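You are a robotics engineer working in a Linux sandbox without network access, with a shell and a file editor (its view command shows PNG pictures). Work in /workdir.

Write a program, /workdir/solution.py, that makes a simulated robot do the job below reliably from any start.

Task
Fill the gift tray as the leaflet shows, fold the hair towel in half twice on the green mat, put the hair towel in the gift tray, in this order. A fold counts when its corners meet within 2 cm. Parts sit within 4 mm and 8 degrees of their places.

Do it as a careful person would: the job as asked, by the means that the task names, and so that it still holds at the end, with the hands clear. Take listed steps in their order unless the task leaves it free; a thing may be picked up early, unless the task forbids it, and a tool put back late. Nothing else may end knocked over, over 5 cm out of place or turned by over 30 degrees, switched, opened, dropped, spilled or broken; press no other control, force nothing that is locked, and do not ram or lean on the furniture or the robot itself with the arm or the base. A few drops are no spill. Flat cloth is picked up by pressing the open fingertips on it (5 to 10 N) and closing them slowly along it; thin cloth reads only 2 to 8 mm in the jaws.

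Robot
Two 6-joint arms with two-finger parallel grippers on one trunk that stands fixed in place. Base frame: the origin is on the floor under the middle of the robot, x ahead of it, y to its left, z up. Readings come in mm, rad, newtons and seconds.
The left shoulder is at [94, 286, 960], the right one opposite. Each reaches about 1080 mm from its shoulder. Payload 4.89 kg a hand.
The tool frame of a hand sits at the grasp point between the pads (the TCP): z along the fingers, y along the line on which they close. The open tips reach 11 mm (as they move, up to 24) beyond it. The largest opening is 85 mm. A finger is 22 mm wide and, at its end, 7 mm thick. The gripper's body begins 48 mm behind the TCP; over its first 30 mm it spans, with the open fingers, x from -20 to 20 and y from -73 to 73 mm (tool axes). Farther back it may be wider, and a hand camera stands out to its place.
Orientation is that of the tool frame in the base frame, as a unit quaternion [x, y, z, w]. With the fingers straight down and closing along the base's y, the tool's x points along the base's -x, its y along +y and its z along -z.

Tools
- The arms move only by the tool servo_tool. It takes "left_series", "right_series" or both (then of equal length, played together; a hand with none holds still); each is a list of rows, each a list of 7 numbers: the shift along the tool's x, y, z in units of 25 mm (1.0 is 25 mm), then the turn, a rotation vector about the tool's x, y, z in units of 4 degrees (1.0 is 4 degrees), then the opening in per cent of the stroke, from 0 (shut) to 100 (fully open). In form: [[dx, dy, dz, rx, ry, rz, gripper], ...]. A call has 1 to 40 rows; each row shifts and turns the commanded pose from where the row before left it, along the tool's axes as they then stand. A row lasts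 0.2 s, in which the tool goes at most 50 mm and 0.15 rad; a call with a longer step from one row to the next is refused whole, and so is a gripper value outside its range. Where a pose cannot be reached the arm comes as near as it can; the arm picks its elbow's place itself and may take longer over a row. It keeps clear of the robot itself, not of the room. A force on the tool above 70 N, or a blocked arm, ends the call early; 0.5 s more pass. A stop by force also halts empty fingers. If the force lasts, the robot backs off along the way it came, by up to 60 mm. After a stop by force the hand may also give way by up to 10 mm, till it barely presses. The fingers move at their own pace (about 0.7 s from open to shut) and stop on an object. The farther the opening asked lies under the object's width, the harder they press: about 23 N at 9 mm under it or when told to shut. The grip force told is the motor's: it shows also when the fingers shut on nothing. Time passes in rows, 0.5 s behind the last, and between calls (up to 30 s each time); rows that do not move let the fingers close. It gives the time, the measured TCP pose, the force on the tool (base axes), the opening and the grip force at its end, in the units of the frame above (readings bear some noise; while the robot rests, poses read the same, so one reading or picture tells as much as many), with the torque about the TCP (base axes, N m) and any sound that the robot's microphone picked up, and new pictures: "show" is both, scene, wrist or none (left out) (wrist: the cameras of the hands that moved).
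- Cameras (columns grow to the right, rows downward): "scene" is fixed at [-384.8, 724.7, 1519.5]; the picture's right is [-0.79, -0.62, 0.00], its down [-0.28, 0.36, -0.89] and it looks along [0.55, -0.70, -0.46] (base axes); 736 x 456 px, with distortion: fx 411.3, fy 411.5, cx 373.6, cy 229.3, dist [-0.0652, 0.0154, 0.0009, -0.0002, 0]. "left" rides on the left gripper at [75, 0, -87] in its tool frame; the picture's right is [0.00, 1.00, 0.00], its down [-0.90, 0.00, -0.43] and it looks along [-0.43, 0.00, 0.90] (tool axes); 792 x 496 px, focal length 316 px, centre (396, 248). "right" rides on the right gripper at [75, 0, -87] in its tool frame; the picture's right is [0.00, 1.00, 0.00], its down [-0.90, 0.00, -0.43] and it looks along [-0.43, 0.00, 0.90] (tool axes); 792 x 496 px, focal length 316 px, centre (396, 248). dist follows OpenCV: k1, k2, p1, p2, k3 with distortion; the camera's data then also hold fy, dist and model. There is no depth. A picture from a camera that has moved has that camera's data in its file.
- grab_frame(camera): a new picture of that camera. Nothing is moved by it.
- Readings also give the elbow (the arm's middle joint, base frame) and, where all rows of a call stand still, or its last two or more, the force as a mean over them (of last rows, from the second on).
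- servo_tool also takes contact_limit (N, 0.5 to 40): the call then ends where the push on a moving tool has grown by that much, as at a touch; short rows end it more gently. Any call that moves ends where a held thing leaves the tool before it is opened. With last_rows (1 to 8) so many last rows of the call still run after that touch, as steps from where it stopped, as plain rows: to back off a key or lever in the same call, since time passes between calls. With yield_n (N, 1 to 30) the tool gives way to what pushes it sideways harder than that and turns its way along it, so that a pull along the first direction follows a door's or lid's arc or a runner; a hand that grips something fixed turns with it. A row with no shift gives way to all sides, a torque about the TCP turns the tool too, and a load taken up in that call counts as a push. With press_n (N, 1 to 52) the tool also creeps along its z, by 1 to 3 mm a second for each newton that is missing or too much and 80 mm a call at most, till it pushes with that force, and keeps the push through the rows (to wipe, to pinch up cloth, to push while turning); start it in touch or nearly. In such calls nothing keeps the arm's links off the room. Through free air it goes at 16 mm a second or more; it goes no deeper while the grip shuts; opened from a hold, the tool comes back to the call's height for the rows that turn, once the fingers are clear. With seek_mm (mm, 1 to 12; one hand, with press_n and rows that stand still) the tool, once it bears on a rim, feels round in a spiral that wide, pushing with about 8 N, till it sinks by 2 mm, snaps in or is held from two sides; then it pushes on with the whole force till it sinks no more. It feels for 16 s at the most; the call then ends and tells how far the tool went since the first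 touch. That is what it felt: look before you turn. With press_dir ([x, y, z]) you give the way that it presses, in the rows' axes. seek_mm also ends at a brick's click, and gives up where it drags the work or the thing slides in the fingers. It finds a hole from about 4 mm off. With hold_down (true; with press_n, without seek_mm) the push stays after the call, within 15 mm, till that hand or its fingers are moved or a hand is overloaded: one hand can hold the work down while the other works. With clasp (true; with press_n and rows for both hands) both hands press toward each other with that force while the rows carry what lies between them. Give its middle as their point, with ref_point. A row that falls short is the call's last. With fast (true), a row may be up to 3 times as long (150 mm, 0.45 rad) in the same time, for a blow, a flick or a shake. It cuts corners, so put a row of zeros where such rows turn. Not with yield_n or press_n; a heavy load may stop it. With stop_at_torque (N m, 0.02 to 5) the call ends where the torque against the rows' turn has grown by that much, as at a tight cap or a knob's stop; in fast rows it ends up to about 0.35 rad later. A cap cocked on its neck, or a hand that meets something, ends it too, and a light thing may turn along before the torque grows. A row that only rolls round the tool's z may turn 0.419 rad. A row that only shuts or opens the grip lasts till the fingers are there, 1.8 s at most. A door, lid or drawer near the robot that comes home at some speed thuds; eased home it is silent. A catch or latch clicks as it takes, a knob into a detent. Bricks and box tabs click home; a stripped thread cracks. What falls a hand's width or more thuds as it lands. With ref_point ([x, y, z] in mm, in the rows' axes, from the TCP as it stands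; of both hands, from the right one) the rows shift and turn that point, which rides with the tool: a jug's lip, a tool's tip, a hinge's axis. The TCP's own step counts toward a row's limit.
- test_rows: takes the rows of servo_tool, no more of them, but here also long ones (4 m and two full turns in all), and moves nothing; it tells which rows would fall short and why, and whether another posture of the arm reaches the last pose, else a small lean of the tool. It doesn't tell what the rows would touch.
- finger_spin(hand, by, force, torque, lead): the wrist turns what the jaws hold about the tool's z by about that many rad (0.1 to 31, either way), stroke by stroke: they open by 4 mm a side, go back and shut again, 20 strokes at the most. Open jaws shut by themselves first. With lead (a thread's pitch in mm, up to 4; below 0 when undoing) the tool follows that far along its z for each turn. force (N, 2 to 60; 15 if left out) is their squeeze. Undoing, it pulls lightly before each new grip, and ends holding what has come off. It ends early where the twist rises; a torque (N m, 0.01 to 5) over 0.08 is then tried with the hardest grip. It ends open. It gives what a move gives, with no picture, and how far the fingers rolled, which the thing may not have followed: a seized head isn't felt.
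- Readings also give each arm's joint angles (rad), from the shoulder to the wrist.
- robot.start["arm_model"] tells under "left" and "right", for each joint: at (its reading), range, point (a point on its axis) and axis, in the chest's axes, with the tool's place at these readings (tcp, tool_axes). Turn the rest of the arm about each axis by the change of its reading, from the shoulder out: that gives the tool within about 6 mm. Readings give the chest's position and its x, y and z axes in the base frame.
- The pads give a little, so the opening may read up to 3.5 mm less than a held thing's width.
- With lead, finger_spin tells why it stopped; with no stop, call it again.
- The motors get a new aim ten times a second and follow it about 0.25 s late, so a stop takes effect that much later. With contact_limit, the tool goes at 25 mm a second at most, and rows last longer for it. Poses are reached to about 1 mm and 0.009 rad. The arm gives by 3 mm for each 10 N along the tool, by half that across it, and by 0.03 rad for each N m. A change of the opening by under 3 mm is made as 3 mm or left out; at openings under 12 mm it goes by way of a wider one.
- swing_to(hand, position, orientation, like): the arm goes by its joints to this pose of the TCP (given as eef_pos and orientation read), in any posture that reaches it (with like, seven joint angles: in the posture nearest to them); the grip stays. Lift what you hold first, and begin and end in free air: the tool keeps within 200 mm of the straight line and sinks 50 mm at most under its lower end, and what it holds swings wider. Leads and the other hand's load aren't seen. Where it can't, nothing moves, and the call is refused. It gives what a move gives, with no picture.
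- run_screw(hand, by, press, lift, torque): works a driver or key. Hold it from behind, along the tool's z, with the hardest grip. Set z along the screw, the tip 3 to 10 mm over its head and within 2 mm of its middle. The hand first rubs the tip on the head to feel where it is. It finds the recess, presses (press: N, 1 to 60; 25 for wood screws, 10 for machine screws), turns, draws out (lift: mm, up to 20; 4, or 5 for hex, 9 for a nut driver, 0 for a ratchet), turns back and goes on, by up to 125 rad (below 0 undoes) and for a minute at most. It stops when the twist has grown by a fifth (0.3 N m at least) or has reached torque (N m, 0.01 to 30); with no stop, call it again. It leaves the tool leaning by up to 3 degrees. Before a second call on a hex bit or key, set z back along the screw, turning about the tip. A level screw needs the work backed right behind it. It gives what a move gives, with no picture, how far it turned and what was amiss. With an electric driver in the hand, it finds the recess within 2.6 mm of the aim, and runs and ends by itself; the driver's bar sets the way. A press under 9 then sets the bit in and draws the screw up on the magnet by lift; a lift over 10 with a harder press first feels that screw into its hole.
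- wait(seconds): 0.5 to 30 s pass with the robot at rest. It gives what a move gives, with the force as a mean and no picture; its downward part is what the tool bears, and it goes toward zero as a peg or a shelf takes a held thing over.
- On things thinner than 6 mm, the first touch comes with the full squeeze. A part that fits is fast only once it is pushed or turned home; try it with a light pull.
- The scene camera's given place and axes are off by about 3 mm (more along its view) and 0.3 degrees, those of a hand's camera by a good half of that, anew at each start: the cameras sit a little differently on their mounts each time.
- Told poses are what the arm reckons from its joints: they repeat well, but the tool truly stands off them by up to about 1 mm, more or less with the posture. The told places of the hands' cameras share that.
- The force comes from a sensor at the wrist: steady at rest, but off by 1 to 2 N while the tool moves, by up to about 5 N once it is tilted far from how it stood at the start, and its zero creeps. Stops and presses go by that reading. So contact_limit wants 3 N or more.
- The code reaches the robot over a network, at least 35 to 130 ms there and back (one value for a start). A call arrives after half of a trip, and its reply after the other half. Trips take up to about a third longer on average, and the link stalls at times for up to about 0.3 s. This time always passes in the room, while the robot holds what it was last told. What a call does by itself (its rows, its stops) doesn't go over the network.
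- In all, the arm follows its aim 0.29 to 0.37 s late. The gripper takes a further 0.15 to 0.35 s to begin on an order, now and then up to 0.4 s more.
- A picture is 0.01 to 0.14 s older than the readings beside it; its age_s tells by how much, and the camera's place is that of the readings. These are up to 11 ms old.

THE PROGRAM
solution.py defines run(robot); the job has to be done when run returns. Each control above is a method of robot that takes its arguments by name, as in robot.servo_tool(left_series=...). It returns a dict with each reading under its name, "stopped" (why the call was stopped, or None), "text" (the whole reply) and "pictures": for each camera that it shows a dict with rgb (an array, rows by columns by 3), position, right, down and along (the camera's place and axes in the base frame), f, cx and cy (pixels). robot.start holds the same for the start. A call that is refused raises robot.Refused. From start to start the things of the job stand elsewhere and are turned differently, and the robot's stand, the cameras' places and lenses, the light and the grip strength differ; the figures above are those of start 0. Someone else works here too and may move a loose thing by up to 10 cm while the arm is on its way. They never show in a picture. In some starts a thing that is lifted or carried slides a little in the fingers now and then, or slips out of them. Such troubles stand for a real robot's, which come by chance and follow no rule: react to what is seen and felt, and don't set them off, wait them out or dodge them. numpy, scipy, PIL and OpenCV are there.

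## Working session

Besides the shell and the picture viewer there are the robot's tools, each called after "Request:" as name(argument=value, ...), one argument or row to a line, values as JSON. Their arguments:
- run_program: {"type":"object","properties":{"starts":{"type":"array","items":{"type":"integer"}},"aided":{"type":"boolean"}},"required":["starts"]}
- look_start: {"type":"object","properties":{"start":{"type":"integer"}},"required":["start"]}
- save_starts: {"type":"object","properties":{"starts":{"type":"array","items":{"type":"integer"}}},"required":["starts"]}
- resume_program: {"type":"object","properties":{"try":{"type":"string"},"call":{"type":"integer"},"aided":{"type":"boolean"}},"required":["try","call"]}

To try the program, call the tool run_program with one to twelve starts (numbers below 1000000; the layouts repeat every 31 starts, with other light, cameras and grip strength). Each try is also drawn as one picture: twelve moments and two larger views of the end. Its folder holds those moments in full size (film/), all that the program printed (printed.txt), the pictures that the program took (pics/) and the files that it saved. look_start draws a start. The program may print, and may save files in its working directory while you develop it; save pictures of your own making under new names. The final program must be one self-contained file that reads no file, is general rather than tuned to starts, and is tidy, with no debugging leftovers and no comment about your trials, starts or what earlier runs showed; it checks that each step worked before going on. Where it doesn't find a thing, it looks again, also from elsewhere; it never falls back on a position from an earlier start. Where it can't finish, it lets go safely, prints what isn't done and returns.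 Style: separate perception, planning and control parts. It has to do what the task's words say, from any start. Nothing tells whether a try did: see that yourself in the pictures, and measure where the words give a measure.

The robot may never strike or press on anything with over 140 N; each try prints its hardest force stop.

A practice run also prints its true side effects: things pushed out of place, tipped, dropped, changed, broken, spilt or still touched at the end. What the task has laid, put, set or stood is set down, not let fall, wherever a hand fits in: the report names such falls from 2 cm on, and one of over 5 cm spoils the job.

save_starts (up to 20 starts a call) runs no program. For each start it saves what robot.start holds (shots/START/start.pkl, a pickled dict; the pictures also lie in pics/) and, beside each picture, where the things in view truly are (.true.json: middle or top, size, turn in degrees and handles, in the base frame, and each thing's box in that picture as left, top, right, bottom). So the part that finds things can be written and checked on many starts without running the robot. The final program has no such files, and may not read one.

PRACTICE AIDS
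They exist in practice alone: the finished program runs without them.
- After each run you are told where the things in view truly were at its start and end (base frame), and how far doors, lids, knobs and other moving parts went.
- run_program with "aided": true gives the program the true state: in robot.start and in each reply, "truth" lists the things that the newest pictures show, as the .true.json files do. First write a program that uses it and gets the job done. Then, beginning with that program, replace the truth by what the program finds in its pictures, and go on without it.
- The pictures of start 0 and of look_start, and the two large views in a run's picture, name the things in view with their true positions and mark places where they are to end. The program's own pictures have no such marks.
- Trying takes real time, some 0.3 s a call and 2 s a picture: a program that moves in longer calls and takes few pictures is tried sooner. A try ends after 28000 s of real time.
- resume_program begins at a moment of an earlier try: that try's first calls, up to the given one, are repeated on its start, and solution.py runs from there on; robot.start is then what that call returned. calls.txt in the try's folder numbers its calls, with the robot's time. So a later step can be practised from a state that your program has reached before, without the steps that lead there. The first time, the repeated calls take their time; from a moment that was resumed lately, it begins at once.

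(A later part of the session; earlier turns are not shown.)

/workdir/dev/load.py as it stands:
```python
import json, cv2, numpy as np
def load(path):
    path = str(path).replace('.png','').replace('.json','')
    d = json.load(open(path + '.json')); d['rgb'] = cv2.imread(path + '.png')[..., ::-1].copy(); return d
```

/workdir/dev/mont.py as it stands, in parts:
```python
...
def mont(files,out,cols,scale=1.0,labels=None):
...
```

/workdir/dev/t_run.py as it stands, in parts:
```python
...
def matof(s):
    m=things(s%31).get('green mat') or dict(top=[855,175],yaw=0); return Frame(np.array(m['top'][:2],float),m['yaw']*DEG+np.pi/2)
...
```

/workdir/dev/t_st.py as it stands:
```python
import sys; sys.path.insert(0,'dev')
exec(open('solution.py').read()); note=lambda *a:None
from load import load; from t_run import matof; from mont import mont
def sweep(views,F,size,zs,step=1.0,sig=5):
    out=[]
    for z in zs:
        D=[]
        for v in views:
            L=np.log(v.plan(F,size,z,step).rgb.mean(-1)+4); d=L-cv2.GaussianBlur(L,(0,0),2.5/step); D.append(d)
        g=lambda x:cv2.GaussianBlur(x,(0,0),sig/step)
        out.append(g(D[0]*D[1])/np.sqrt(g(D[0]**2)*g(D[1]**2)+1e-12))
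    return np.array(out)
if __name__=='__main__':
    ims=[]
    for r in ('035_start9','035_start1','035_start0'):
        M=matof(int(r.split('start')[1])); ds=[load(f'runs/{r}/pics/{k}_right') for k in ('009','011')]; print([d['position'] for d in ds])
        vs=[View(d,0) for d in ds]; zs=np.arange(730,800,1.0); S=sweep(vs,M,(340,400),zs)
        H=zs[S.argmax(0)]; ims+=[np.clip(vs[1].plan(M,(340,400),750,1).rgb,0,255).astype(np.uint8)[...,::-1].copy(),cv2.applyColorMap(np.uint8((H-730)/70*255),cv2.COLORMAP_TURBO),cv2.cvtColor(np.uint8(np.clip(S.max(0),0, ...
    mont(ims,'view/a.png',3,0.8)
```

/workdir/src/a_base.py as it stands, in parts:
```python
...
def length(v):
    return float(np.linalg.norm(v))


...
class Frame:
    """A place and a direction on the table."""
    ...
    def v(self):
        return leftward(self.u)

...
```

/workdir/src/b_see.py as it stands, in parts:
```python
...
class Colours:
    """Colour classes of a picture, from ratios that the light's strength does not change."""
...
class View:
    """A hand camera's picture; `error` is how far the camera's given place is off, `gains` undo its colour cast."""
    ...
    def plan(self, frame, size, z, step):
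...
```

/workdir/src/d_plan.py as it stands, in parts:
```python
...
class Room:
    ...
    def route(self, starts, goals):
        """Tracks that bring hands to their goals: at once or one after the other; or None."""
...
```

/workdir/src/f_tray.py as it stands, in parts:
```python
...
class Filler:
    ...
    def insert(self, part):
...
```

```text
truly, at the end (base frame, mm): mini shampoo middle [406.0, -67.0, 782.0], turned 59.0 degrees; mini conditioner middle [480.0, -182.0, 782.0], turned -120.0 degrees; mini shower gel middle [465.0, -96.0, 782.0], turned -148.0 degrees; wrapped soap middle [433.0, -138.0, 760.0], turned 39.0 degrees; hair towel middle [822.0, -283.0, 769.0], its own corners [[899.0, -359.0, 745.0], [878.0, -360.0, 758.0], [911.0, -254.0, 756.0], [892.0, -242.0, 759.0]], 22% lying open; green mat top [799.0, -269.0, 742.0], turned -45.0 degrees; gift tray top [586.0, 70.0, 745.0], turned -135.0 degrees; gift leaflet middle [944.0, 92.0, 873.0], turned -49.0 degrees; gift tray middle [562.0, 46.0, 757.0], turned -135.0 degrees; red mailer left inner wall middle [1057.0, -585.0, 741.0], turned to -0.0 degrees (shut 90.0, open 0.0); red mailer left wall top middle [1077.0, -606.0, 741.0], turned to -0.0 degrees (shut 90.0, open 0.0); red mailer left outer wall middle [1098.0, -627.0, 741.0], turned to -0.0 degrees (shut 90.0, open 0.0); red mailer left front ear middle [1050.0, -687.0, 741.0], turned to -0.0 degrees (shut 90.0, open 0.0); red mailer left back ear middle [1158.0, -578.0, 741.0], turned to 0.0 degrees (shut 90.0, open 0.0)
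truly, parts that move: red mailer left inner wall turns from 90 (shut) to 0 (open) degrees: -0 at the start, -0 to -0 on the way, -0 at the end; red mailer left wall top turns from 90 (shut) to 0 (open) degrees: -0 at the start, -0 to -0 on the way, -0 at the end; red mailer left back ear turns from 90 (shut) to 0 (open) degrees: 0 at the start, 0 to 0 on the way, 0 at the end; red mailer left lid wing turns from 90 (shut) to 0 (open) degrees: 0 at the start, 0 to 0 on the way, 0 at the end; red mailer left outer wall turns from 90 (shut) to 0 (open) degrees: -0 at the start, -0 to -0 on the way, -0 at the end; red mailer left front ear turns from 90 (shut) to 0 (open) degrees: -0 at the start, -0 to -0 on the way, -0 at the end; red mailer lid turns from 90 (shut) to 0 (open) degrees: -0 at the start, -0 to -0 on the way, -0 at the end; red mailer front wall turns from 90 (shut) to 0 (open) degrees: 0 at the start, 0 to 0 on the way, 0 at the end
shift -0.5 -8.0 0.92
t15 a0.36  
  open+1 [(3,32),(1,30)] [5.5, 8.1];  half 194 [4.4, 3.3];t66 a0.47  
  open-1 [(3,9),(0,30)] [7.8, 6.7];  half 163 [7.0, 6.3];t109 a0.96 (2,19) [268,225,407,407] [[0,-2],[2,0],[-1,8],[26,-9]]
  open+1 [(2,33),(1,31)] [6.3, 6.3];  half 180 [4.4, 3.3];t160 a1.00 (7,10) [272,280,420,405] [[0,2],[0,1],[-5,3],[0,1]]
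  f1 [4.1, 6.3];t196 a0.52 (5,15) [142,139,416,424] [[-5,9],[-1,4],[-4,1],[-4,-4]]
 FORCED  MISS r 1.1 [6.3, 1.1];nip  open+1 [(2,28),(0,20)] [8.9];SETBACK stopped in row 3 (left hand): the held thing left the tool; the commanded pose is now the 
t250 a0.46 (16,25) 
  open-1 [(2,124),(0,117)] [10.0, 8.1];  half 161 [8.5, 4.8];t296 a0.48 (8,19) [135,122,386,411] [[-1,3],[-45,23],[-2,7],[-1,-6]]
nip  open+1 [(2,22),(0,30)] [6.3, 3.3];  half 179 [3.7, 3.3];t340 a1.02 (6,7) [276,275,418,412] [[0,4],[-3,2],[1,-3],[1,1]]
  f1 [6.7, 4.4];t377 a0.53 (6,11) [145,138,422,424] [[-10,12],[-5,5],[-3,2],[-2,-7]]
  slide r [-40.  24.] -15 [];t392 a0.52 (5,5) [144,140,420,410] [[-9,11],[-6,5],[-5,1],[-3,-6]]
  f2 r0>22 [10.7];t413 a0.28 (12,22) [154,148,191,194] S96 [[-20,-3],[-16,-9],[8,84],[10,68]]
  slide r [67. 86.] 0 [];t425 a0.28 (22,21) [166,142,190,186] S102 [[-31,-5],[-27,-12],[8,66],[2,85]]
nip  open-1 [(3,101),(0,120)] [1.9, 5.5];SETBACK stopped in row 4 (left hand): the held thing left the tool; the commanded pose is now the 
LAYBACK the arms cannot take that way

start 28: the program ran to its end; ended at 635 s after 222 calls; force stops 1, the hardest at 70 N; side effects: none; picture: runs/037_start28/film.png
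truly, at the start (base frame, mm): mini shampoo middle [688.0, 602.0, 782.0], turned -22.0 degrees; mini conditioner middle [694.0, 546.0, 782.0], turned -84.0 degrees; mini shower gel middle [698.0, 449.0, 782.0], turned -9.0 degrees; wrapped soap middle [680.0, 381.0, 760.0], turned -148.0 degrees; hair towel middle [825.0, -13.0, 765.0], its own corners [[812.0, -43.0, 745.0], [932.0, -115.0, 749.0], [907.0, 42.0, 745.0], [717.0, 118.0, 747.0]], 31% lying open; green mat top [825.0, 95.0, 742.0], turned -90.0 degrees; gift tray top [914.0, 485.0, 745.0], turned 180.0 degrees
truly, at the end (base frame, mm): mini shampoo middle [688.0, 602.0, 782.0], turned -22.0 degrees; mini conditioner middle [694.0, 546.0, 782.0], turned -84.0 degrees; mini shower gel middle [698.0, 449.0, 782.0], turned -9.0 degrees; wrapped soap middle [680.0, 381.0, 760.0], turned -148.0 degrees; hair towel middle [798.0, 71.0, 745.0], its own corners [[942.0, -129.0, 745.0], [668.0, -139.0, 745.0], [660.0, 277.0, 748.0], [933.0, 279.0, 746.0]], 100% lying open; green mat top [825.0, 95.0, 742.0], turned -90.0 degrees; gift tray top [914.0, 485.0, 745.0], turned 180.0 degrees; red mailer left inner wall middle [783.0, -311.0, 741.0], turned to -0.0 degrees (shut 90.0, open 0.0); gift tray middle [880.0, 485.0, 757.0], turned 180.0 degrees; red mailer left wall top middle [783.0, -340.0, 741.0], turned to -0.0 degrees (shut 90.0, open 0.0); red mailer left back ear middle [860.0, -378.0, 741.0], turned to 0.0 degrees (shut 90.0, open 0.0); gift leaflet middle [1210.0, 269.0, 873.0], turned -91.0 degrees; red mailer left outer wall middle [783.0, -370.0, 741.0], turned to -0.0 degrees (shut 90.0, open 0.0); red mailer left lid wing middle [938.0, -389.0, 741.0], turned to 0.0 degrees (shut 90.0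, open 0.0); red mailer left front ear middle [706.0, -378.0, 741.0], turned to -0.0 degrees (shut 90.0, open 0.0); red mailer back wall middle [861.0, -485.0, 741.0], turned to -0.0 degrees (shut 90.0, open 0.0)
truly, parts that move: red mailer front wall turns from 90 (shut) to 0 (open) degrees: 0 at the start, 0 to 0 on the way, 0 at the end; red mailer left front ear turns from 90 (shut) to 0 (open) degrees: -0 at the start, -0 to -0 on the way, -0 at the end; red mailer right front ear turns from 90 (shut) to 0 (open) degrees: -0 at the start, -0 to -0 on the way, -0 at the end; red mailer left inner wall turns from 90 (shut) to 0 (open) degrees: -0 at the start, -0 to -0 on the way, -0 at the end; red mailer left wall top turns from 90 (shut) to 0 (open) degrees: -0 at the start, -0 to -0 on the way, -0 at the end; red mailer left back ear turns from 90 (shut) to 0 (open) degrees: 0 at the start, 0 to 0 on the way, 0 at the end; red mailer left lid wing turns from 90 (shut) to 0 (open) degrees: 0 at the start, 0 to 0 on the way, 0 at the end; red mailer left outer wall turns from 90 (shut) to 0 (open) degrees: -0 at the start, -0 to -0 on the way, -0 at the end
shift 0.0 3.5 0.9
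t16 a0.32 (8,40) 
  open-1 [(3,29),(1,31)] [6.8, 6.5];  half 195 [4.9, 6.5];t73 a0.54  
  open+1 [(2,34),(1,33)] [4.2, 9.1];  half 167 [4.2, 4.2];t112 a1.00 (5,11) [271,278,416,403] [[0,1],[-4,-2],[1,1],[7,1]]
  f1 [4.2, 4.2];t145 a0.52 (5,15) [142,139,412,422] [[-8,7],[-2,2],[-2,0],[0,-7]]
  slide l [20. 36.] -15 [];t159 a0.49 (3,37) 
nip  open-1 [(2,28),(0,121)] [6.8, 7.6];  half 186 [3.4, 5.3];t203 a0.67  
  open+1 [(3,34),(0,37)] [6.5, 6.8];  half 167 [6.1, 6.1];t251 a1.00 (4,10) [274,275,416,402] [[0,0],[0,-5],[1,1],[3,-1]]
  f1 [4.6, 6.5];t285 a0.51 (11,13) [132,139,420,429] [[2,-3],[-50,21],[-6,-2],[1,-16]]
  slide l [-0. 24.] -15 [];t299 a0.50 (9,16) [135,140,407,419] [[1,-2],[-25,12],[-8,2],[1,-11]]
  slide l [20. -0.] -15 [];t312 a0.50 (7,28) 
nip  open-1 [(2,119),(1,19)] [7.2, 4.2];  half 192 [2.3, 3.4];t358 a0.72  
  open+1 [(2,33),(1,34)] [4.2, 6.8];  half 167 [4.2, 5.7];t403 a0.99 (3,13) [275,270,417,376] [[-2,-1],[-2,-3],[10,-2],[3,0]]
  open+1 [(2,33),(1,33)] [8.0, 4.2];  half 156 [8.0, 3.4];t449 a0.98 (7,16) [272,269,415,372] [[0,-1],[1,-3],[10,1],[8,0]]
  open-1 [(3,34),(0,31)] [5.3, 4.2];  half 174 [5.3, 4.2];t494 a1.00 (5,8) [273,273,408,415] [[2,2],[2,-3],[2,-1],[3,1]]
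  f1 [4.2, 4.6];t531 a0.51 (7,14) [142,136,419,422] [[-9,7],[-1,1],[-2,0],[1,-7]]
  slide l [-0. 36.] -15 [];t546 a0.49 (3,29) 
nip  open-1 [(2,27),(0,119)] [3.4, 3.4];  half 184 [3.4, 3.4];t588 a0.70  
  open+1 [(3,35),(0,36)] [5.7, 6.5];  half 166 [5.3, 4.2];

start 14: the program ran to its end; ended at 300 s after 120 calls; force stops 0; side effects: none; picture: runs/037_start14/film.png
truly, at the start (base frame, mm): mini shampoo middle [626.0, 560.0, 782.0], turned 121.0 degrees; mini conditioner middle [663.0, 484.0, 782.0], turned -95.0 degrees; mini shower gel middle [635.0, 400.0, 782.0], turned -89.0 degrees; wrapped soap middle [633.0, 334.0, 760.0], turned 175.0 degrees; hair towel middle [780.0, -55.0, 764.0], its own corners [[768.0, -61.0, 745.0], [902.0, -133.0, 746.0], [844.0, 60.0, 745.0], [637.0, 51.0, 745.0]], 35% lying open; green mat top [775.0, 45.0, 742.0], turned -90.0 degrees; gift tray top [864.0, 435.0, 745.0], turned 180.0 degrees
truly, at the end (base frame, mm): mini conditioner middle [663.0, 484.0, 782.0], turned -95.0 degrees; mini shower gel middle [635.0, 400.0, 782.0], turned -89.0 degrees; hair towel middle [867.0, 470.0, 759.0], its own corners [[929.0, 380.0, 748.0], [932.0, 370.0, 753.0], [936.0, 366.0, 759.0], [938.0, 381.0, 765.0]], 24% lying open; green mat top [775.0, 45.0, 742.0], turned -90.0 degrees; gift tray top [864.0, 435.0, 745.0], turned 180.0 degrees; gift tray middle [830.0, 435.0, 757.0], turned 180.0 degrees; red mailer left front ear middle [656.0, -428.0, 741.0], turned to -0.0 degrees (shut 90.0, open 0.0); red mailer front wall middle [655.0, -535.0, 741.0], turned to 0.0 degrees (shut 90.0, open 0.0); gift leaflet middle [1101.0, 142.0, 873.0], turned -93.0 degrees; red mailer right front ear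 middle [656.0, -642.0, 741.0], turned to -0.0 degrees (shut 90.0, open 0.0); red mailer left outer wall middle [733.0, -420.0, 741.0], turned to -0.0 degrees (shut 90.0, open 0.0); red mailer left wall top middle [733.0, -390.0, 741.0], turned to -0.0 degrees (shut 90.0, open 0.0); red mailer middle [733.0, -535.0, 741.0], turned -90.0 degrees; red mailer left inner wall middle [733.0, -361.0, 741.0], turned to -0.0 degrees (shut 90.0, open 0.0)
truly, parts that move: red mailer left front ear turns from 90 (shut) to 0 (open) degrees: -0 at the start, -0 to -0 on the way, -0 at the end; red mailer front wall turns from 90 (shut) to 0 (open) degrees: 0 at the start, 0 to 0 on the way, 0 at the end; red mailer right front ear turns from 90 (shut) to 0 (open) degrees: -0 at the start, -0 to -0 on the way, -0 at the end; red mailer left outer wall turns from 90 (shut) to 0 (open) degrees: -0 at the start, -0 to -0 on the way, -0 at the end; red mailer left wall top turns from 90 (shut) to 0 (open) degrees: -0 at the start, -0 to -0 on the way, -0 at the end; red mailer left inner wall turns from 90 (shut) to 0 (open) degrees: -0 at the start, -0 to -0 on the way, -0 at the end; red mailer left back ear turns from 90 (shut) to 0 (open) degrees: 0 at the start, 0 to 0 on the way, 0 at the end; red mailer left lid wing turns from 90 (shut) to 0 (open) degrees: 0 at the start, 0 to 0 on the way, 0 at the end
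shift -1.0 0.5 0.94
t16 a0.37  
  open+1 [(3,30),(1,40)] [6.5, 8.4];  half 186 [6.0, 7.9];t64 a0.69  
  open-1 [(3,31),(0,32)] [4.0, 6.5];  half 167 [4.0, 4.0];t107 a0.99 (5,10) [272,271,402,419] [[2,-3],[-1,-1],[1,-3],[0,0]]
  f1 [4.0, 4.8];t140 a0.52 (4,16) [142,138,414,424] [[-10,8],[-3,2],[-5,-2],[-3,-8]]
 FORCEDnip  open+1 [(2,27),(0,22)] [8.4, 3.6];  half 178 [2.4, 3.6];t189 a1.01 (7,10) [276,269,418,408] [[1,-2],[-1,-3],[4,-9],[0,-2]]
  f1 [4.0, 4.0];t220 a0.53 (5,13) [144,139,421,426] [[-12,9],[-3,2],[-5,-2],[-4,-8]]
  slide l [-40.  -0.] 0 [];t235 a0.53 (5,12) [143,141,428,407] [[-13,10],[-4,4],[-4,-3],[-4,-10]]
  f2 r22>22 [8.8];t262 a0.28 (7,13) [149,145,209,211] S96 [[-16,6],[-9,0],[-6,96],[-4,80]]
  spine l [8.4];TRAY S 16 [[64, -55], [68, -65], [72, -69], [73, -54]] [748. 753. 759. 765.]

start 7: the program ran to its end; ended at 454 s after 159 calls; force stops 0; side effects: none; picture: runs/037_start7/film.png
truly, at the start (base frame, mm): mini shampoo middle [641.0, 371.0, 782.0], turned 15.0 degrees; mini conditioner middle [663.0, 248.0, 782.0], turned -16.0 degrees; mini shower gel middle [609.0, 265.0, 782.0], turned 96.0 degrees; wrapped soap middle [654.0, 171.0, 760.0], turned -172.0 degrees; hair towel middle [796.0, -159.0, 763.0], its own corners [[783.0, -176.0, 745.0], [933.0, -222.0, 747.0], [820.0, -27.0, 745.0], [663.0, -72.0, 745.0]], 34% lying open; green mat top [775.0, -105.0, 742.0], turned -90.0 degrees; gift tray top [864.0, 285.0, 745.0], turned 180.0 degrees; gift tray middle [830.0, 285.0, 757.0], turned 180.0 degrees
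truly, at the end (base frame, mm): mini shampoo middle [641.0, 371.0, 782.0], turned 15.0 degrees; mini conditioner middle [663.0, 248.0, 782.0], turned -16.0 degrees; mini shower gel middle [609.0, 265.0, 782.0], turned 96.0 degrees; wrapped soap middle [654.0, 171.0, 760.0], turned -172.0 degrees; hair towel middle [866.0, 318.0, 759.0], its own corners [[930.0, 231.0, 748.0], [932.0, 223.0, 752.0], [933.0, 211.0, 754.0], [935.0, 223.0, 764.0]], 25% lying open; green mat top [775.0, -105.0, 742.0], turned -90.0 degrees; gift tray top [864.0, 285.0, 745.0], turned 180.0 degrees; gift tray middle [830.0, 285.0, 757.0], turned 180.0 degrees; red mailer left front ear middle [656.0, -578.0, 741.0], turned to -0.0 degrees (shut 90.0, open 0.0); red mailer left inner wall middle [733.0, -511.0, 741.0], turned to -0.0 degrees (shut 90.0, open 0.0); red mailer left wall top middle [733.0, -540.0, 741.0], turned to -0.0 degrees (shut 90.0, open 0.0); red mailer left outer wall middle [733.0, -570.0, 741.0], turned to -0.0 degrees (shut 90.0, open 0.0); red mailer front wall middle [655.0, -685.0, 741.0], turned to 0.0 degrees (shut 90.0, open 0.0)
truly, parts that move: red mailer left inner wall turns from 90 (shut) to 0 (open) degrees: -0 at the start, -0 to -0 on the way, -0 at the end; red mailer left wall top turns from 90 (shut) to 0 (open) degrees: -0 at the start, -0 to -0 on the way, -0 at the end; red mailer left outer wall turns from 90 (shut) to 0 (open) degrees: -0 at the start, -0 to -0 on the way, -0 at the end; red mailer left front ear turns from 90 (shut) to 0 (open) degrees: -0 at the start, -0 to -0 on the way, -0 at the end; red mailer left back ear turns from 90 (shut) to 0 (open) degrees: 0 at the start, 0 to 0 on the way, 0 at the end; red mailer left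 lid wing turns from 90 (shut) to 0 (open) degrees: 0 at the start, 0 to 0 on the way, 0 at the end; red mailer front wall turns from 90 (shut) to 0 (open) degrees: 0 at the start, 0 to 0 on the way, 0 at the end; red mailer lid turns from 90 (shut) to 0 (open) degrees: -0 at the start, -0 to -0 on the way, -0 at the end
shift 3.5 -3.5 0.95
t15 a0.35  
  MISS r 0.0 [10.8];  open-1 [(3,32),(1,31)] [10.8, 7.2];  half 181 [5.0, 3.6];t76 a0.56  
  open+1 [(2,34),(1,58)] [6.5, 10.1];  half 165 [6.5, 9.7];t124 a0.69  
  open-1 [(3,33),(0,27)] [8.6, 7.2];  half 174 [8.6, 6.5];t170 a0.79 (5,11) [206,230,404,411] [[16,1],[-38,1],[-3,0],[36,1]]
  open+1 [(2,32),(1,32)] [6.5, 8.3];  half 169 [4.3, 4.0];t217 a0.92 (6,17) [241,280,409,391] [[2,-7],[-33,1],[-2,1],[2,2]]
  open-1 [(3,33),(0,31)] [6.8, 7.9];  half 167 [4.0, 6.1];t267 a0.99 (14,9) [273,275,401,416] [[0,4],[-16,16],[-2,0],[4,0]]
  f1 [6.5, 6.1];t306 a0.51 (4,17) [139,137,412,419] [[-13,9],[-2,2],[-5,2],[-3,-3]]
 FORCEDnip  open+1 [(2,29),(0,22)] [7.9, 6.8];  half 176 [4.0, 3.6];t357 a1.00 (5,11) [272,272,417,408] [[-1,1],[0,-2],[4,-4],[2,2]]
  f1 [4.7, 6.1];t392 a0.52 (5,14) [143,138,416,421] [[-9,6],[-4,1],[-3,1],[-2,-7]]
  f2 r0>0 [8.6];t415 a0.27 (9,8) [152,144,204,205] S83 [[-16,4],[-11,-1],[-16,82],[-9,55]]
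  spine l [10.8];TRAY S 20 [[66, -53], [68, -61], [69, -73], [71, -61]] [748. 752. 754. 764.]

start 8: the program ran to its end; ended at 311 s after 120 calls; force stops 0; side effects: none; picture: runs/037_start8/film.png
truly, at the start (base frame, mm): mini shampoo middle [627.0, 491.0, 782.0], turned 58.0 degrees; mini conditioner middle [642.0, 435.0, 782.0], turned -89.0 degrees; mini shower gel middle [639.0, 373.0, 782.0], turned 26.0 degrees; wrapped soap middle [631.0, 276.0, 760.0], turned 180.0 degrees; hair towel middle [748.0, -105.0, 763.0], its own corners [[747.0, -111.0, 745.0], [853.0, -208.0, 749.0], [841.0, 0.0, 745.0], [638.0, 42.0, 745.0]], 35% lying open; green mat top [775.0, -5.0, 742.0], turned -90.0 degrees; gift tray top [864.0, 385.0, 745.0], turned 180.0 degrees; gift tray middle [830.0, 385.0, 757.0], turned 180.0 degrees
truly, at the end (base frame, mm): mini shampoo middle [627.0, 491.0, 782.0], turned 58.0 degrees; mini conditioner middle [642.0, 435.0, 782.0], turned -89.0 degrees; mini shower gel middle [639.0, 373.0, 782.0], turned 26.0 degrees; wrapped soap middle [631.0, 276.0, 760.0], turned 180.0 degrees; hair towel middle [867.0, 418.0, 759.0], its own corners [[932.0, 330.0, 748.0], [934.0, 319.0, 753.0], [937.0, 316.0, 759.0], [935.0, 325.0, 765.0]], 26% lying open; green mat top [775.0, -5.0, 742.0], turned -90.0 degrees; gift tray top [864.0, 385.0, 745.0], turned 180.0 degrees; gift tray middle [830.0, 385.0, 757.0], turned 180.0 degrees; red mailer left front ear middle [656.0, -478.0, 741.0], turned to -0.0 degrees (shut 90.0, open 0.0); red mailer front wall middle [655.0, -585.0, 741.0], turned to 0.0 degrees (shut 90.0, open 0.0); red mailer left outer wall middle [733.0, -470.0, 741.0], turned to -0.0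 degrees (shut 90.0, open 0.0); red mailer left inner wall middle [733.0, -411.0, 741.0], turned to -0.0 degrees (shut 90.0, open 0.0); gift leaflet middle [1137.0, 171.0, 873.0], turned -88.0 degrees; red mailer middle [733.0, -585.0, 741.0], turned -90.0 degrees; red mailer right front ear middle [656.0, -692.0, 741.0], turned to -0.0 degrees (shut 90.0, open 0.0)
truly, parts that move: red mailer left inner wall turns from 90 (shut) to 0 (open) degrees: -0 at the start, -0 to -0 on the way, -0 at the end; red mailer left outer wall turns from 90 (shut) to 0 (open) degrees: -0 at the start, -0 to -0 on the way, -0 at the end; red mailer left back ear turns from 90 (shut) to 0 (open) degrees: 0 at the start, 0 to 0 on the way, 0 at the end; red mailer left wall top turns from 90 (shut) to 0 (open) degrees: -0 at the start, -0 to -0 on the way, -0 at the end; red mailer left front ear turns from 90 (shut) to 0 (open) degrees: -0 at the start, -0 to -0 on the way, -0 at the end; red mailer left lid wing turns from 90 (shut) to 0 (open) degrees: 0 at the start, 0 to 0 on the way, 0 at the end; red mailer back wall turns from 90 (shut) to 0 (open) degrees: -0 at the start, -0 to -0 on the way, -0 at the end; red mailer lid turns from 90 (shut) to 0 (open) degrees: -0 at the start, -0 to -0 on the way, -0 at the end
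shift -3.5 6.0 0.94
t15 a0.35  
  open+1 [(3,32),(1,39)] [4.3, 8.8];  half 195 [4.0, 8.5];t67 a0.51  
  open-1 [(3,36),(0,33)] [4.3, 4.3];  half 167 [4.3, 4.0];t110 a0.99 (4,11) [270,272,404,417] [[2,-2],[2,-1],[1,-3],[1,-2]]
  f1 [4.0, 4.0];t143 a0.51 (4,17) [142,137,414,422] [[-8,9],[-1,2],[-5,2],[-3,-7]]
 FORCEDnip  open+1 [(2,26),(0,22)] [6.8, 4.0];  half 175 [2.9, 3.6];t199 a0.99 (3,10) [268,273,415,399] [[1,-5],[2,-4],[4,-2],[0,-1]]
  f1 [4.0, 4.9];t234 a0.52 (4,15) [143,137,414,423] [[-10,6],[-3,2],[-4,-1],[-4,-9]]
  slide r [  0. -12.] 0 [];t248 a0.52 (4,14) [143,136,412,418] [[-8,6],[-2,1],[-1,-2],[-1,-10]]
  f2 r12>12 [8.8];t271 a0.28 (7,5) [148,144,210,219] S11 [[-13,12],[-7,9],[-5,4],[-4,14]]
  spine l [8.5];TRAY S 15 [[67, -55], [69, -66], [72, -69], [70, -60]] [748. 753. 759. 765.]

start 2: the program ran to its end; ended at 533 s after 180 calls; force stops 0; side effects: none; picture: runs/037_start2/film.png
truly, at the start (base frame, mm): mini shampoo middle [630.0, 361.0, 782.0], turned -142.0 degrees; mini conditioner middle [635.0, 300.0, 782.0], turned -169.0 degrees; mini shower gel middle [625.0, 244.0, 782.0], turned -73.0 degrees; wrapped soap middle [638.0, 155.0, 760.0], turned -114.0 degrees; hair towel middle [793.0, -235.0, 763.0], its own corners [[779.0, -250.0, 745.0], [921.0, -317.0, 747.0], [836.0, -110.0, 745.0], [665.0, -132.0, 745.0]], 35% lying open; green mat top [775.0, -155.0, 742.0], turned -90.0 degrees; gift tray top [864.0, 235.0, 745.0], turned 180.0 degrees; gift tray middle [830.0, 235.0, 757.0], turned 180.0 degrees
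truly, at the end (base frame, mm): mini shampoo middle [630.0, 361.0, 782.0], turned -142.0 degrees; mini conditioner middle [635.0, 300.0, 782.0], turned -169.0 degrees; mini shower gel middle [625.0, 244.0, 782.0], turned -73.0 degrees; wrapped soap middle [638.0, 155.0, 760.0], turned -114.0 degrees; hair towel middle [870.0, 266.0, 758.0], its own corners [[938.0, 184.0, 748.0], [943.0, 171.0, 753.0], [943.0, 163.0, 757.0], [937.0, 175.0, 765.0]], 25% lying open; green mat top [775.0, -155.0, 742.0], turned -90.0 degrees; gift tray top [864.0, 235.0, 745.0], turned 180.0 degrees; gift tray middle [830.0, 235.0, 757.0], turned 180.0 degrees; red mailer left front ear middle [656.0, -628.0, 741.0], turned to -0.0 degrees (shut 90.0, open 0.0); red mailer left inner wall middle [733.0, -561.0, 741.0], turned to -0.0 degrees (shut 90.0, open 0.0); red mailer left wall top middle [733.0, -590.0, 741.0], turned to -0.0 degrees (shut 90.0, open 0.0)
truly, parts that move: red mailer left back ear turns from 90 (shut) to 0 (open) degrees: 0 at the start, 0 to 0 on the way, 0 at the end; red mailer left inner wall turns from 90 (shut) to 0 (open) degrees: -0 at the start, -0 to -0 on the way, -0 at the end; red mailer left wall top turns from 90 (shut) to 0 (open) degrees: -0 at the start, -0 to -0 on the way, -0 at the end; red mailer left outer wall turns from 90 (shut) to 0 (open) degrees: -0 at the start, -0 to -0 on the way, -0 at the end; red mailer left front ear turns from 90 (shut) to 0 (open) degrees: -0 at the start, -0 to -0 on the way, -0 at the end; red mailer left lid wing turns from 90 (shut) to 0 (open) degrees: 0 at the start, 0 to 0 on the way, 0 at the end; red mailer lid turns from 90 (shut) to 0 (open) degrees: -0 at the start, -0 to -0 on the way, -0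 at the end; red mailer front wall turns from 90 (shut) to 0 (open) degrees: 0 at the start, 0 to 0 on the way, 0 at the end
shift 2.5 3.0 0.97
t15 a0.36  
  open-1 [(3,33),(1,29)] [6.2, 4.3];  half 191 [4.3, 2.7];t69 a0.55  
  open+1 [(2,32),(1,24)] [6.6, 7.0];  half 152 [3.9, 5.5];t117 a0.99 (3,12) [272,276,416,389] [[-2,1],[-4,-4],[-3,2],[-1,3]]
  open-1 [(3,35),(0,30)] [4.3, 7.4];  half 170 [3.9, 4.3];t160 a0.99 (11,14) [274,255,387,416] [[-2,2],[-2,-2],[0,0],[-5,-30]]
  open+1 [(2,34),(1,32)] [4.3, 6.6];  half 174 [3.9, 5.9];t206 a1.01 (4,10) [277,277,417,403] [[0,1],[-4,-1],[-3,2],[1,1]]
  f1 [4.7, 6.6];t244 a0.52 (4,13) [145,140,414,422] [[-15,10],[-7,3],[-8,-1],[-5,-5]]
 FORCEDnip  open+1 [(2,28),(0,19)] [3.5, 1.6];  half 194 [3.5];t298 a0.35  
  open+1 [(2,30),(0,93)] [6.2, 8.6];  half 176 [4.7, 7.4];t349 a0.64  
  open-1 [(3,33),(0,38)] [6.2, 7.4];  half 183 [5.9, 6.6];t394 a0.70  
  open+1 [(2,33),(1,28)] [6.2, 7.4];  half 167 [4.3, 6.2];t441 a1.00 (4,9) [276,278,414,400] [[-2,0],[-6,-2],[-2,1],[2,1]]
  f1 [5.5, 3.9];t474 a0.52 (6,16) [144,140,418,424] [[-14,11],[-7,4],[-11,0],[-4,-7]]
  f2 r0>0 [9.0];t496 a0.27 (8,7) [147,145,210,211] S84 [[-15,7],[-8,1],[-10,65],[-22,84]]
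  spine l [9.0];TRAY S 22 [[73, -48], [78, -61], [78, -69], [72, -57]] [748. 753. 757. 765.]

start 6: the program ran to its end; ended at 399 s after 147 calls; force stops 0; side effects: none; picture: runs/037_start6/film.png
truly, at the start (base frame, mm): mini shampoo middle [645.0, 328.0, 782.0], turned -176.0 degrees; mini conditioner middle [611.0, 272.0, 782.0], turned 113.0 degrees; mini shower gel middle [623.0, 182.0, 782.0], turned -104.0 degrees; wrapped soap middle [641.0, 119.0, 760.0], turned -143.0 degrees; hair towel middle [792.0, -267.0, 762.0], its own corners [[781.0, -276.0, 745.0], [879.0, -386.0, 747.0], [898.0, -163.0, 745.0], [674.0, -134.0, 745.0]], 36% lying open; green mat top [775.0, -155.0, 742.0], turned -90.0 degrees; gift tray top [864.0, 235.0, 745.0], turned 180.0 degrees; gift tray middle [830.0, 235.0, 757.0], turned 180.0 degrees
truly, at the end (base frame, mm): mini shampoo middle [645.0, 328.0, 782.0], turned -176.0 degrees; mini conditioner middle [611.0, 272.0, 782.0], turned 113.0 degrees; mini shower gel middle [623.0, 182.0, 782.0], turned -104.0 degrees; wrapped soap middle [641.0, 119.0, 760.0], turned -143.0 degrees; hair towel middle [865.0, 273.0, 760.0], its own corners [[922.0, 167.0, 748.0], [922.0, 160.0, 756.0], [929.0, 186.0, 760.0], [945.0, 205.0, 764.0]], 26% lying open; green mat top [775.0, -155.0, 742.0], turned -90.0 degrees; gift tray top [864.0, 235.0, 745.0], turned 180.0 degrees; gift tray middle [830.0, 235.0, 757.0], turned 180.0 degrees; red mailer left front ear middle [656.0, -628.0, 741.0], turned to -0.0 degrees (shut 90.0, open 0.0); red mailer left inner wall middle [733.0, -561.0, 741.0], turned to -0.0 degrees (shut 90.0, open 0.0); red mailer left wall top middle [733.0, -590.0,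 741.0], turned to -0.0 degrees (shut 90.0, open 0.0)
truly, parts that move: red mailer left inner wall turns from 90 (shut) to 0 (open) degrees: -0 at the start, -0 to -0 on the way, -0 at the end; red mailer left front ear turns from 90 (shut) to 0 (open) degrees: -0 at the start, -0 to -0 on the way, -0 at the end; red mailer left back ear turns from 90 (shut) to 0 (open) degrees: 0 at the start, 0 to 0 on the way, 0 at the end; red mailer left wall top turns from 90 (shut) to 0 (open) degrees: -0 at the start, -0 to -0 on the way, -0 at the end; red mailer left outer wall turns from 90 (shut) to 0 (open) degrees: -0 at the start, -0 to -0 on the way, -0 at the end; red mailer left lid wing turns from 90 (shut) to 0 (open) degrees: 0 at the start, 0 to 0 on the way, 0 at the end; red mailer lid turns from 90 (shut) to 0 (open) degrees: -0 at the start, -0 to -0 on the way, -0 at the end; red mailer back wall turns from 90 (shut) to 0 (open) degrees: -0 at the start, -0 to -0 on the way, -0 at the end
shift 1.5 0.0 0.95
t14 a0.37  
  open-1 [(3,30),(1,35)] [10.8, 6.4];  half 194 [4.0, 6.4];t64 a0.54  
  open+1 [(2,33),(1,41)] [4.4, 7.6];  half 152 [4.0, 6.4];t103 a0.96 (9,17) [262,277,401,390] [[24,17],[1,0],[0,1],[1,1]]
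  open+1 [(2,35),(1,34)] [4.4, 4.4];  half 166 [4.0, 4.4];t146 a1.00 (6,12) [276,277,416,403] [[2,1],[-3,-3],[-1,3],[1,0]]
  f1 [5.6, 4.4];t182 a0.52 (6,15) [144,139,410,421] [[-9,9],[-2,2],[-4,1],[-1,-6]]
 FORCEDnip  open+1 [(2,29),(0,18)] [6.4, 4.0];  half 175 [2.4, 4.0];t232 a0.99 (5,10) [275,272,415,402] [[2,-1],[-2,0],[4,0],[1,1]]
  f1 [5.2, 4.0];t268 a0.52 (6,14) [144,138,414,423] [[-9,10],[-3,5],[-5,2],[-1,-6]]
  f2 r0>0 [9.2];t291 a0.25 (7,7) [149,147,198,196] S73 [[-14,7],[-7,1],[-15,74],[-9,49]]
  MISS l 0.0 [];  MISS r 0.0 [8.4];nip  open-1 [(3,91),(0,121)] [7.2, 4.8];SETBACK stopped in row 4 (right hand): the held thing left the tool; the commanded pose is now the
t361 a0.29 (10,18) [153,137,209,221] S59 [[-18,2],[-12,-5],[-7,22],[9,50]]
  spine l [9.2];TRAY S 51 [[59, -67], [59, -74], [66, -48], [82, -29]] [748. 756. 760. 764.]

start 10: the program ran to its end; ended at 664 s after 214 calls; force stops 0; side effects: none; picture: runs/037_start10/film.png
truly, at the start (base frame, mm): mini shampoo middle [649.0, 354.0, 782.0], turned -78.0 degrees; mini conditioner middle [657.0, 298.0, 782.0], turned 72.0 degrees; mini shower gel middle [633.0, 230.0, 782.0], turned -155.0 degrees; wrapped soap middle [623.0, 145.0, 760.0], turned -171.0 degrees; hair towel middle [760.0, -244.0, 763.0], its own corners [[747.0, -257.0, 745.0], [842.0, -363.0, 747.0], [862.0, -151.0, 745.0], [669.0, -84.0, 745.0]], 35% lying open; green mat top [775.0, -155.0, 742.0], turned -90.0 degrees; gift tray top [864.0, 235.0, 745.0], turned 180.0 degrees; gift tray middle [830.0, 235.0, 757.0], turned 180.0 degrees
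truly, at the end (base frame, mm): mini shampoo middle [649.0, 354.0, 782.0], turned -78.0 degrees; mini conditioner middle [657.0, 298.0, 782.0], turned 72.0 degrees; mini shower gel middle [633.0, 230.0, 782.0], turned -155.0 degrees; wrapped soap middle [623.0, 145.0, 760.0], turned -171.0 degrees; hair towel middle [804.0, -292.0, 756.0], its own corners [[853.0, -234.0, 745.0], [817.0, -240.0, 745.0], [877.0, -414.0, 758.0], [969.0, -364.0, 749.0]], 38% lying open; green mat top [775.0, -155.0, 742.0], turned -90.0 degrees; gift tray top [864.0, 235.0, 745.0], turned 180.0 degrees; gift tray middle [830.0, 235.0, 757.0], turned 180.0 degrees; gift leaflet middle [1151.0, -42.0, 873.0], turned -93.0 degrees; red mailer left inner wall middle [733.0, -561.0, 741.0], turned to -0.0 degrees (shut 90.0, open 0.0); red mailer left back ear middle [809.0, -628.0, 741.0], turned to 0.0 degrees (shut 90.0, open 0.0); red mailer left lid wing middle [888.0, -639.0, 741.0], turned to 0.0 degrees (shut 90.0, open 0.0); red mailer left outer wall middle [733.0, -620.0, 741.0], turned to -0.0 degrees (shut 90.0, open 0.0); red mailer lid middle [887.0, -735.0, 741.0], turned to -0.0 degrees (shut 90.0, open 0.0); red mailer tuck flap middle [960.0, -735.0, 741.0], turned to -0.0 degrees (shut 90.0, open 0.0); red mailer back wall middle [811.0, -735.0, 741.0], turned to -0.0 degrees (shut 90.0, open 0.0)
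truly, parts that move: red mailer left inner wall turns from 90 (shut) to 0 (open) degrees: -0 at the start, -0 to -0 on the way, -0 at the end; red mailer left wall top turns from 90 (shut) to 0 (open) degrees: -0 at the start, -0 to -0 on the way, -0 at the end; red mailer left outer wall turns from 90 (shut) to 0 (open) degrees: -0 at the start, -0 to -0 on the way, -0 at the end; red mailer left front ear turns from 90 (shut) to 0 (open) degrees: -0 at the start, -0 to -0 on the way, -0 at the end; red mailer left back ear turns from 90 (shut) to 0 (open) degrees: 0 at the start, 0 to 0 on the way, 0 at the end; red mailer left lid wing turns from 90 (shut) to 0 (open) degrees: 0 at the start, 0 to 0 on the way, 0 at the end; red mailer back wall turns from 90 (shut) to 0 (open) degrees: -0 at the start, -0 to -0 on the way, -0 at the end; red mailer lid turns from 90 (shut) to 0 (open) degrees: -0 at the start, -0 to -0 on the way, -0 at the end
shift 1.5 -5.0 0.93
t15 a0.36  
  open-1 [(3,32),(1,30)] [5.9, 7.1];  half 194 [5.9, 4.0];t70 a0.55  
  open+1 [(2,32),(1,53)] [5.9, 7.8];  half 147 [5.9, 7.1];t120 a0.79  
  open-1 [(3,34),(0,29)] [4.0, 4.0];  half 169 [4.0, 4.0];t161 a0.98 (12,12) [271,254,390,417] [[2,-3],[1,-1],[-1,0],[5,-34]]
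  open+1 [(2,36),(1,33)] [6.8, 4.0];  half 171 [4.3, 4.0];t207 a1.01 (3,9) [277,276,418,408] [[1,0],[-2,0],[-1,1],[2,0]]
  f1 [4.7, 4.0];t243 a0.52 (5,14) [143,138,415,424] [[-9,8],[-2,4],[-7,-2],[-3,-6]]
 FORCEDnip  open+1 [(2,29),(0,22)] [3.7, 4.7];  half 195 [3.1];t290 a0.36  
  open+1 [(2,34),(0,93)] [8.1, 7.8];  half 171 [7.1, 7.1];t340 a0.62  
  open-1 [(3,33),(0,44)] [5.3, 8.4];  half 184 [4.0, 7.8];t395 a0.73  
  open+1 [(2,35),(1,31)] [4.0, 6.8];  half 167 [4.0, 5.6];t442 a1.01 (4,9) [275,278,418,401] [[1,1],[-1,-2],[-3,1],[2,0]]
  f1 [5.3, 4.0];t480 a0.52 (6,14) [144,140,419,425] [[-15,11],[-3,4],[-10,-2],[-4,-8]]
  f2 r0>0 [8.4];t502 a0.25 (5,4) [147,146,200,195] S70 [[-17,7],[-5,0],[-7,43],[-18,69]]
  MISS l 0.0 [];  MISS r 0.0 [10.8];nip  open+1 [(3,91),(0,115)] [10.8, 4.7];  half 195 [10.5];t578 a0.25 (19,23) [119,123,204,185] S60 [[-31,83],[-50,115],[-30,129],[-79,95]]
  open+1 [(3,63),(0,50)] [12.1, 7.8];  half 74 [12.1, 6.8];t619 a0.30  
nip  open+1 [(0,9),(2,82)] [3.7, 7.1];  half 195 [4.7];

start 24: the program ran to its end; ended at 341 s after 177 calls; force stops 0; side effects: none; picture: runs/037_start24/film.png
truly, at the start (base frame, mm): mini shampoo middle [320.0, -67.0, 782.0], turned 47.0 degrees; mini conditioner middle [429.0, -54.0, 782.0], turned -29.0 degrees; mini shower gel middle [505.0, -71.0, 782.0], turned -100.0 degrees; wrapped soap middle [563.0, -78.0, 760.0], turned -4.0 degrees; hair towel middle [949.0, 51.0, 765.0], its own corners [[957.0, 43.0, 745.0], [1040.0, 167.0, 747.0], [870.0, 121.0, 746.0], [828.0, -71.0, 745.0]], 30% lying open; green mat top [855.0, 75.0, 742.0], turned 0.0 degrees; gift tray top [465.0, 164.0, 745.0], turned -90.0 degrees; gift leaflet middle [675.0, 425.0, 873.0], turned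 5.0 degrees; gift tray middle [465.0, 130.0, 757.0], turned -90.0 degrees
truly, at the end (base frame, mm): mini shampoo middle [320.0, -67.0, 782.0], turned 47.0 degrees; mini conditioner middle [429.0, -54.0, 782.0], turned -29.0 degrees; mini shower gel middle [505.0, -71.0, 782.0], turned -100.0 degrees; wrapped soap middle [557.0, -79.0, 760.0], turned -13.0 degrees; hair towel middle [752.0, 119.0, 749.0], its own corners [[777.0, 336.0, 743.0], [807.0, 322.0, 743.0], [833.0, -92.0, 747.0], [821.0, -74.0, 745.0]], 53% lying open; green mat top [855.0, 75.0, 742.0], turned 0.0 degrees; gift tray top [455.0, 162.0, 745.0], turned -88.0 degrees; gift leaflet middle [675.0, 425.0, 873.0], turned 5.0 degrees; gift tray middle [456.0, 128.0, 757.0], turned -88.0 degrees
truly, parts that move: red mailer left inner wall turns from 90 (shut) to 0 (open) degrees: -0 at the start, -0 to -0 on the way, -0 at the end; red mailer left wall top turns from 90 (shut) to 0 (open) degrees: -0 at the start, -0 to -0 on the way, -0 at the end; red mailer left back ear turns from 90 (shut) to 0 (open) degrees: 0 at the start, 0 to 0 on the way, 0 at the end; red mailer left outer wall turns from 90 (shut) to 0 (open) degrees: -0 at the start, -0 to -0 on the way, -0 at the end; red mailer left lid wing turns from 90 (shut) to 0 (open) degrees: 0 at the start, 0 to 0 on the way, 0 at the end; red mailer left front ear turns from 90 (shut) to 0 (open) degrees: -0 at the start, -0 to -0 on the way, -0 at the end; red mailer back wall turns from 90 (shut) to 0 (open) degrees: -0 at the start, -0 to -0 on the way, -0 at the end; red mailer lid turns from 90 (shut) to 0 (open) degrees: -0 at the start, -0 to -0 on the way, -0 at the end
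shift -0.5 -4.0 0.91
t22 a0.31  
  open+1 [(1,31),(3,30)] [4.7, 4.7];  half 194 [3.9, 4.7];t70 a0.63  
  slide l [-56. -17.] 0 [];t82 a0.64  
  open+1 [(1,50),(2,30)] [7.0, 4.3];  half 167 [6.2, 4.3];t123 a0.80 (7,22) [220,201,416,413] [[-1,16],[-42,19],[-68,7],[5,11]]
  open-1 [(0,33),(3,17)] [3.9, 4.3];  half 167 [3.9, 3.9];t164 a1.03 (4,17) [270,269,417,426] [[2,18],[3,13],[1,4],[1,0]]
  f1 [6.2, 4.3];t200 a0.54 (3,18) [140,129,431,432] [[-16,26],[1,15],[2,-1],[-11,9]]
nip  open+1 [(1,31),(3,4)] [3.5, 5.1];  half 184 [3.1, 2.3];t240 a1.06 (2,9) [276,272,430,427] [[2,16],[-1,18],[3,0],[1,0]]
  f1 [4.7, 4.3];t276 a0.53 (4,16) [141,130,423,423] [[-13,24],[-2,5],[3,-3],[-26,13]]
SETBACK the folded towel cannot be brought within reach
t281 a0.53 (6,16) [141,130,419,425] [[-12,23],[-1,4],[3,-6],[-26,10]]
SETBACK the folded towel cannot be brought within reach
t286 a0.53 (4,16) [141,132,424,419] [[-12,24],[-1,5],[2,0],[-27,16]]
SETBACK the folded towel cannot be brought within reach
t291 a0.53 (7,15) [141,130,418,426] [[-12,24],[-1,5],[4,-7],[-25,9]]
SETBACK the folded towel cannot be brought within reach
t296 a0.53 (3,16) [141,132,424,420] [[-12,24],[-1,5],[2,0],[-27,16]]
SETBACK the folded towel cannot be brought within reach
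t302 a0.53 (4,16) [141,131,422,423] [[-12,23],[-1,4],[3,-4],[-26,12]]
SETBACK the folded towel cannot be brought within reach
t308 a0.54 (4,15) [141,130,422,424] [[-12,24],[-1,5],[3,-4],[-26,12]]
SETBACK the folded towel cannot be brought within reach
t312 a0.53 (10,14) [141,129,419,429] [[-13,23],[-2,4],[4,-10],[-25,6]]
SETBACK the folded towel cannot be brought within reach
t317 a0.53 (4,16) [141,131,422,424] [[-12,23],[-1,5],[3,-4],[-26,12]]
SETBACK the folded towel cannot be brought within reach
t322 a0.53 (4,16) [141,132,424,418] [[-12,24],[-2,5],[2,2],[-27,18]]
SETBACK the folded towel cannot be brought within reach
t328 a0.54 (5,15) [141,130,422,424] [[-12,23],[-2,4],[3,-5],[-26,11]]
SETBACK the folded towel cannot be brought within reach
t333 a0.53 (9,15) [141,129,420,428] [[-12,23],[-1,4],[5,-9],[-25,7]]
SETBACK the folded towel cannot be brought within reach
t338 a0.53 (5,15) [141,131,422,425] [[-12,24],[-1,5],[3,-4],[-26,11]]
SETBACK the folded towel cannot be brought within reach
```

```bash
cd /workdir
cat > dev/t_st2.py <<'EOF'
import sys,glob; sys.path.insert(0,'dev')
from t_st import *
def pairs(run):
    fs=sorted(glob.glob(f'runs/{run}/pics/*[tl].json')); fs=[f for f in fs if 'scene' not in f]; ds=[json.load(open(f)) for f in fs]
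    return [(fs[k],fs[k+1]) for k in range(len(fs)-1) if abs(length(np.subtract(ds[k]['position'],ds[k+1]['position']))-60)<2 and ds[k]['position'][2]<1060]
import json
if __name__=='__main__':
    ims=[];L=[]
    for spec in sys.argv[1:]:
        r,k=spec.split(':'); P=pairs('037_start'+r); print(r,[p[0][-14:-5] for p in P]); a,b=P[int(k)]
        vs=[View(load(f),0) for f in (a,b)]; v=vs[0]; ax=v.axes[2]; d=np.array([0,0,-1.])+0.0
        C=Colours(v.rgb); m=(C.yellow>0.9)&(C.red>0.1)&(C.red<.42); ys,xs=np.nonzero(m); ray=np.array([(np.median(xs)-v.centre[0])/v.focal,(np.median(ys)-v.centre[1])/v.focal,1])@v.axes
        c=v.eye+ray*(760-v.eye[2])/ray[2]; F=Frame(c[:2],matof(int(r)).yaw); size=(190,460) if v.eye[2]>1030 else (190,280)
        zs=np.arange(736,800,1.0); S=sweep(vs,F,size,zs,1.0,4); H=zs[S.argmax(0)]
        ims+=[np.hstack([np.clip(v.plan(F,size,762,1).rgb,0,255).astype(np.uint8)[::-1,::-1,::-1],(cv2.applyColorMap(np.uint8((H-736)/64*255),cv2.COLORMAP_TURBO)*(S.max(0)>0.4)[...,None])[::-1,::-1]])]; L.append(spec); print(np.percentile(S.max(0),[25,50,75]).round(2))
    mont(ims,'view/a.png',2,1.0,L)
EOF
rm -f view/a.png; python3 dev/t_st2.py 14:2 7:2 2:2 8:2 6:2 8:3 6:3 2:3
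```

```text
14 ['/069_left', '/107_left', '/118_left', '/132_left', '/149_left']
[0.83 0.9  0.99]
7 ['131_right', '166_right', '179_right', '/196_left']
[0.82 0.91 0.98]
2 ['106_right', '191_right', '204_right', '/220_left']
[0.84 0.92 0.99]
8 ['070_right', '109_right', '120_right', '133_right', '/150_left']
[0.73 0.82 0.92]
6 ['087_right', '124_right', '164_right', '/181_left']
[0.78 0.89 0.98]
8 ['070_right', '109_right', '120_right', '133_right', '/150_left']
[0.73 0.83 0.97]
6 ['087_right', '124_right', '164_right', '/181_left']
[0.62 0.89 0.95]
2 ['106_right', '191_right', '204_right', '/220_left']
[0.53 0.68 0.88]
```

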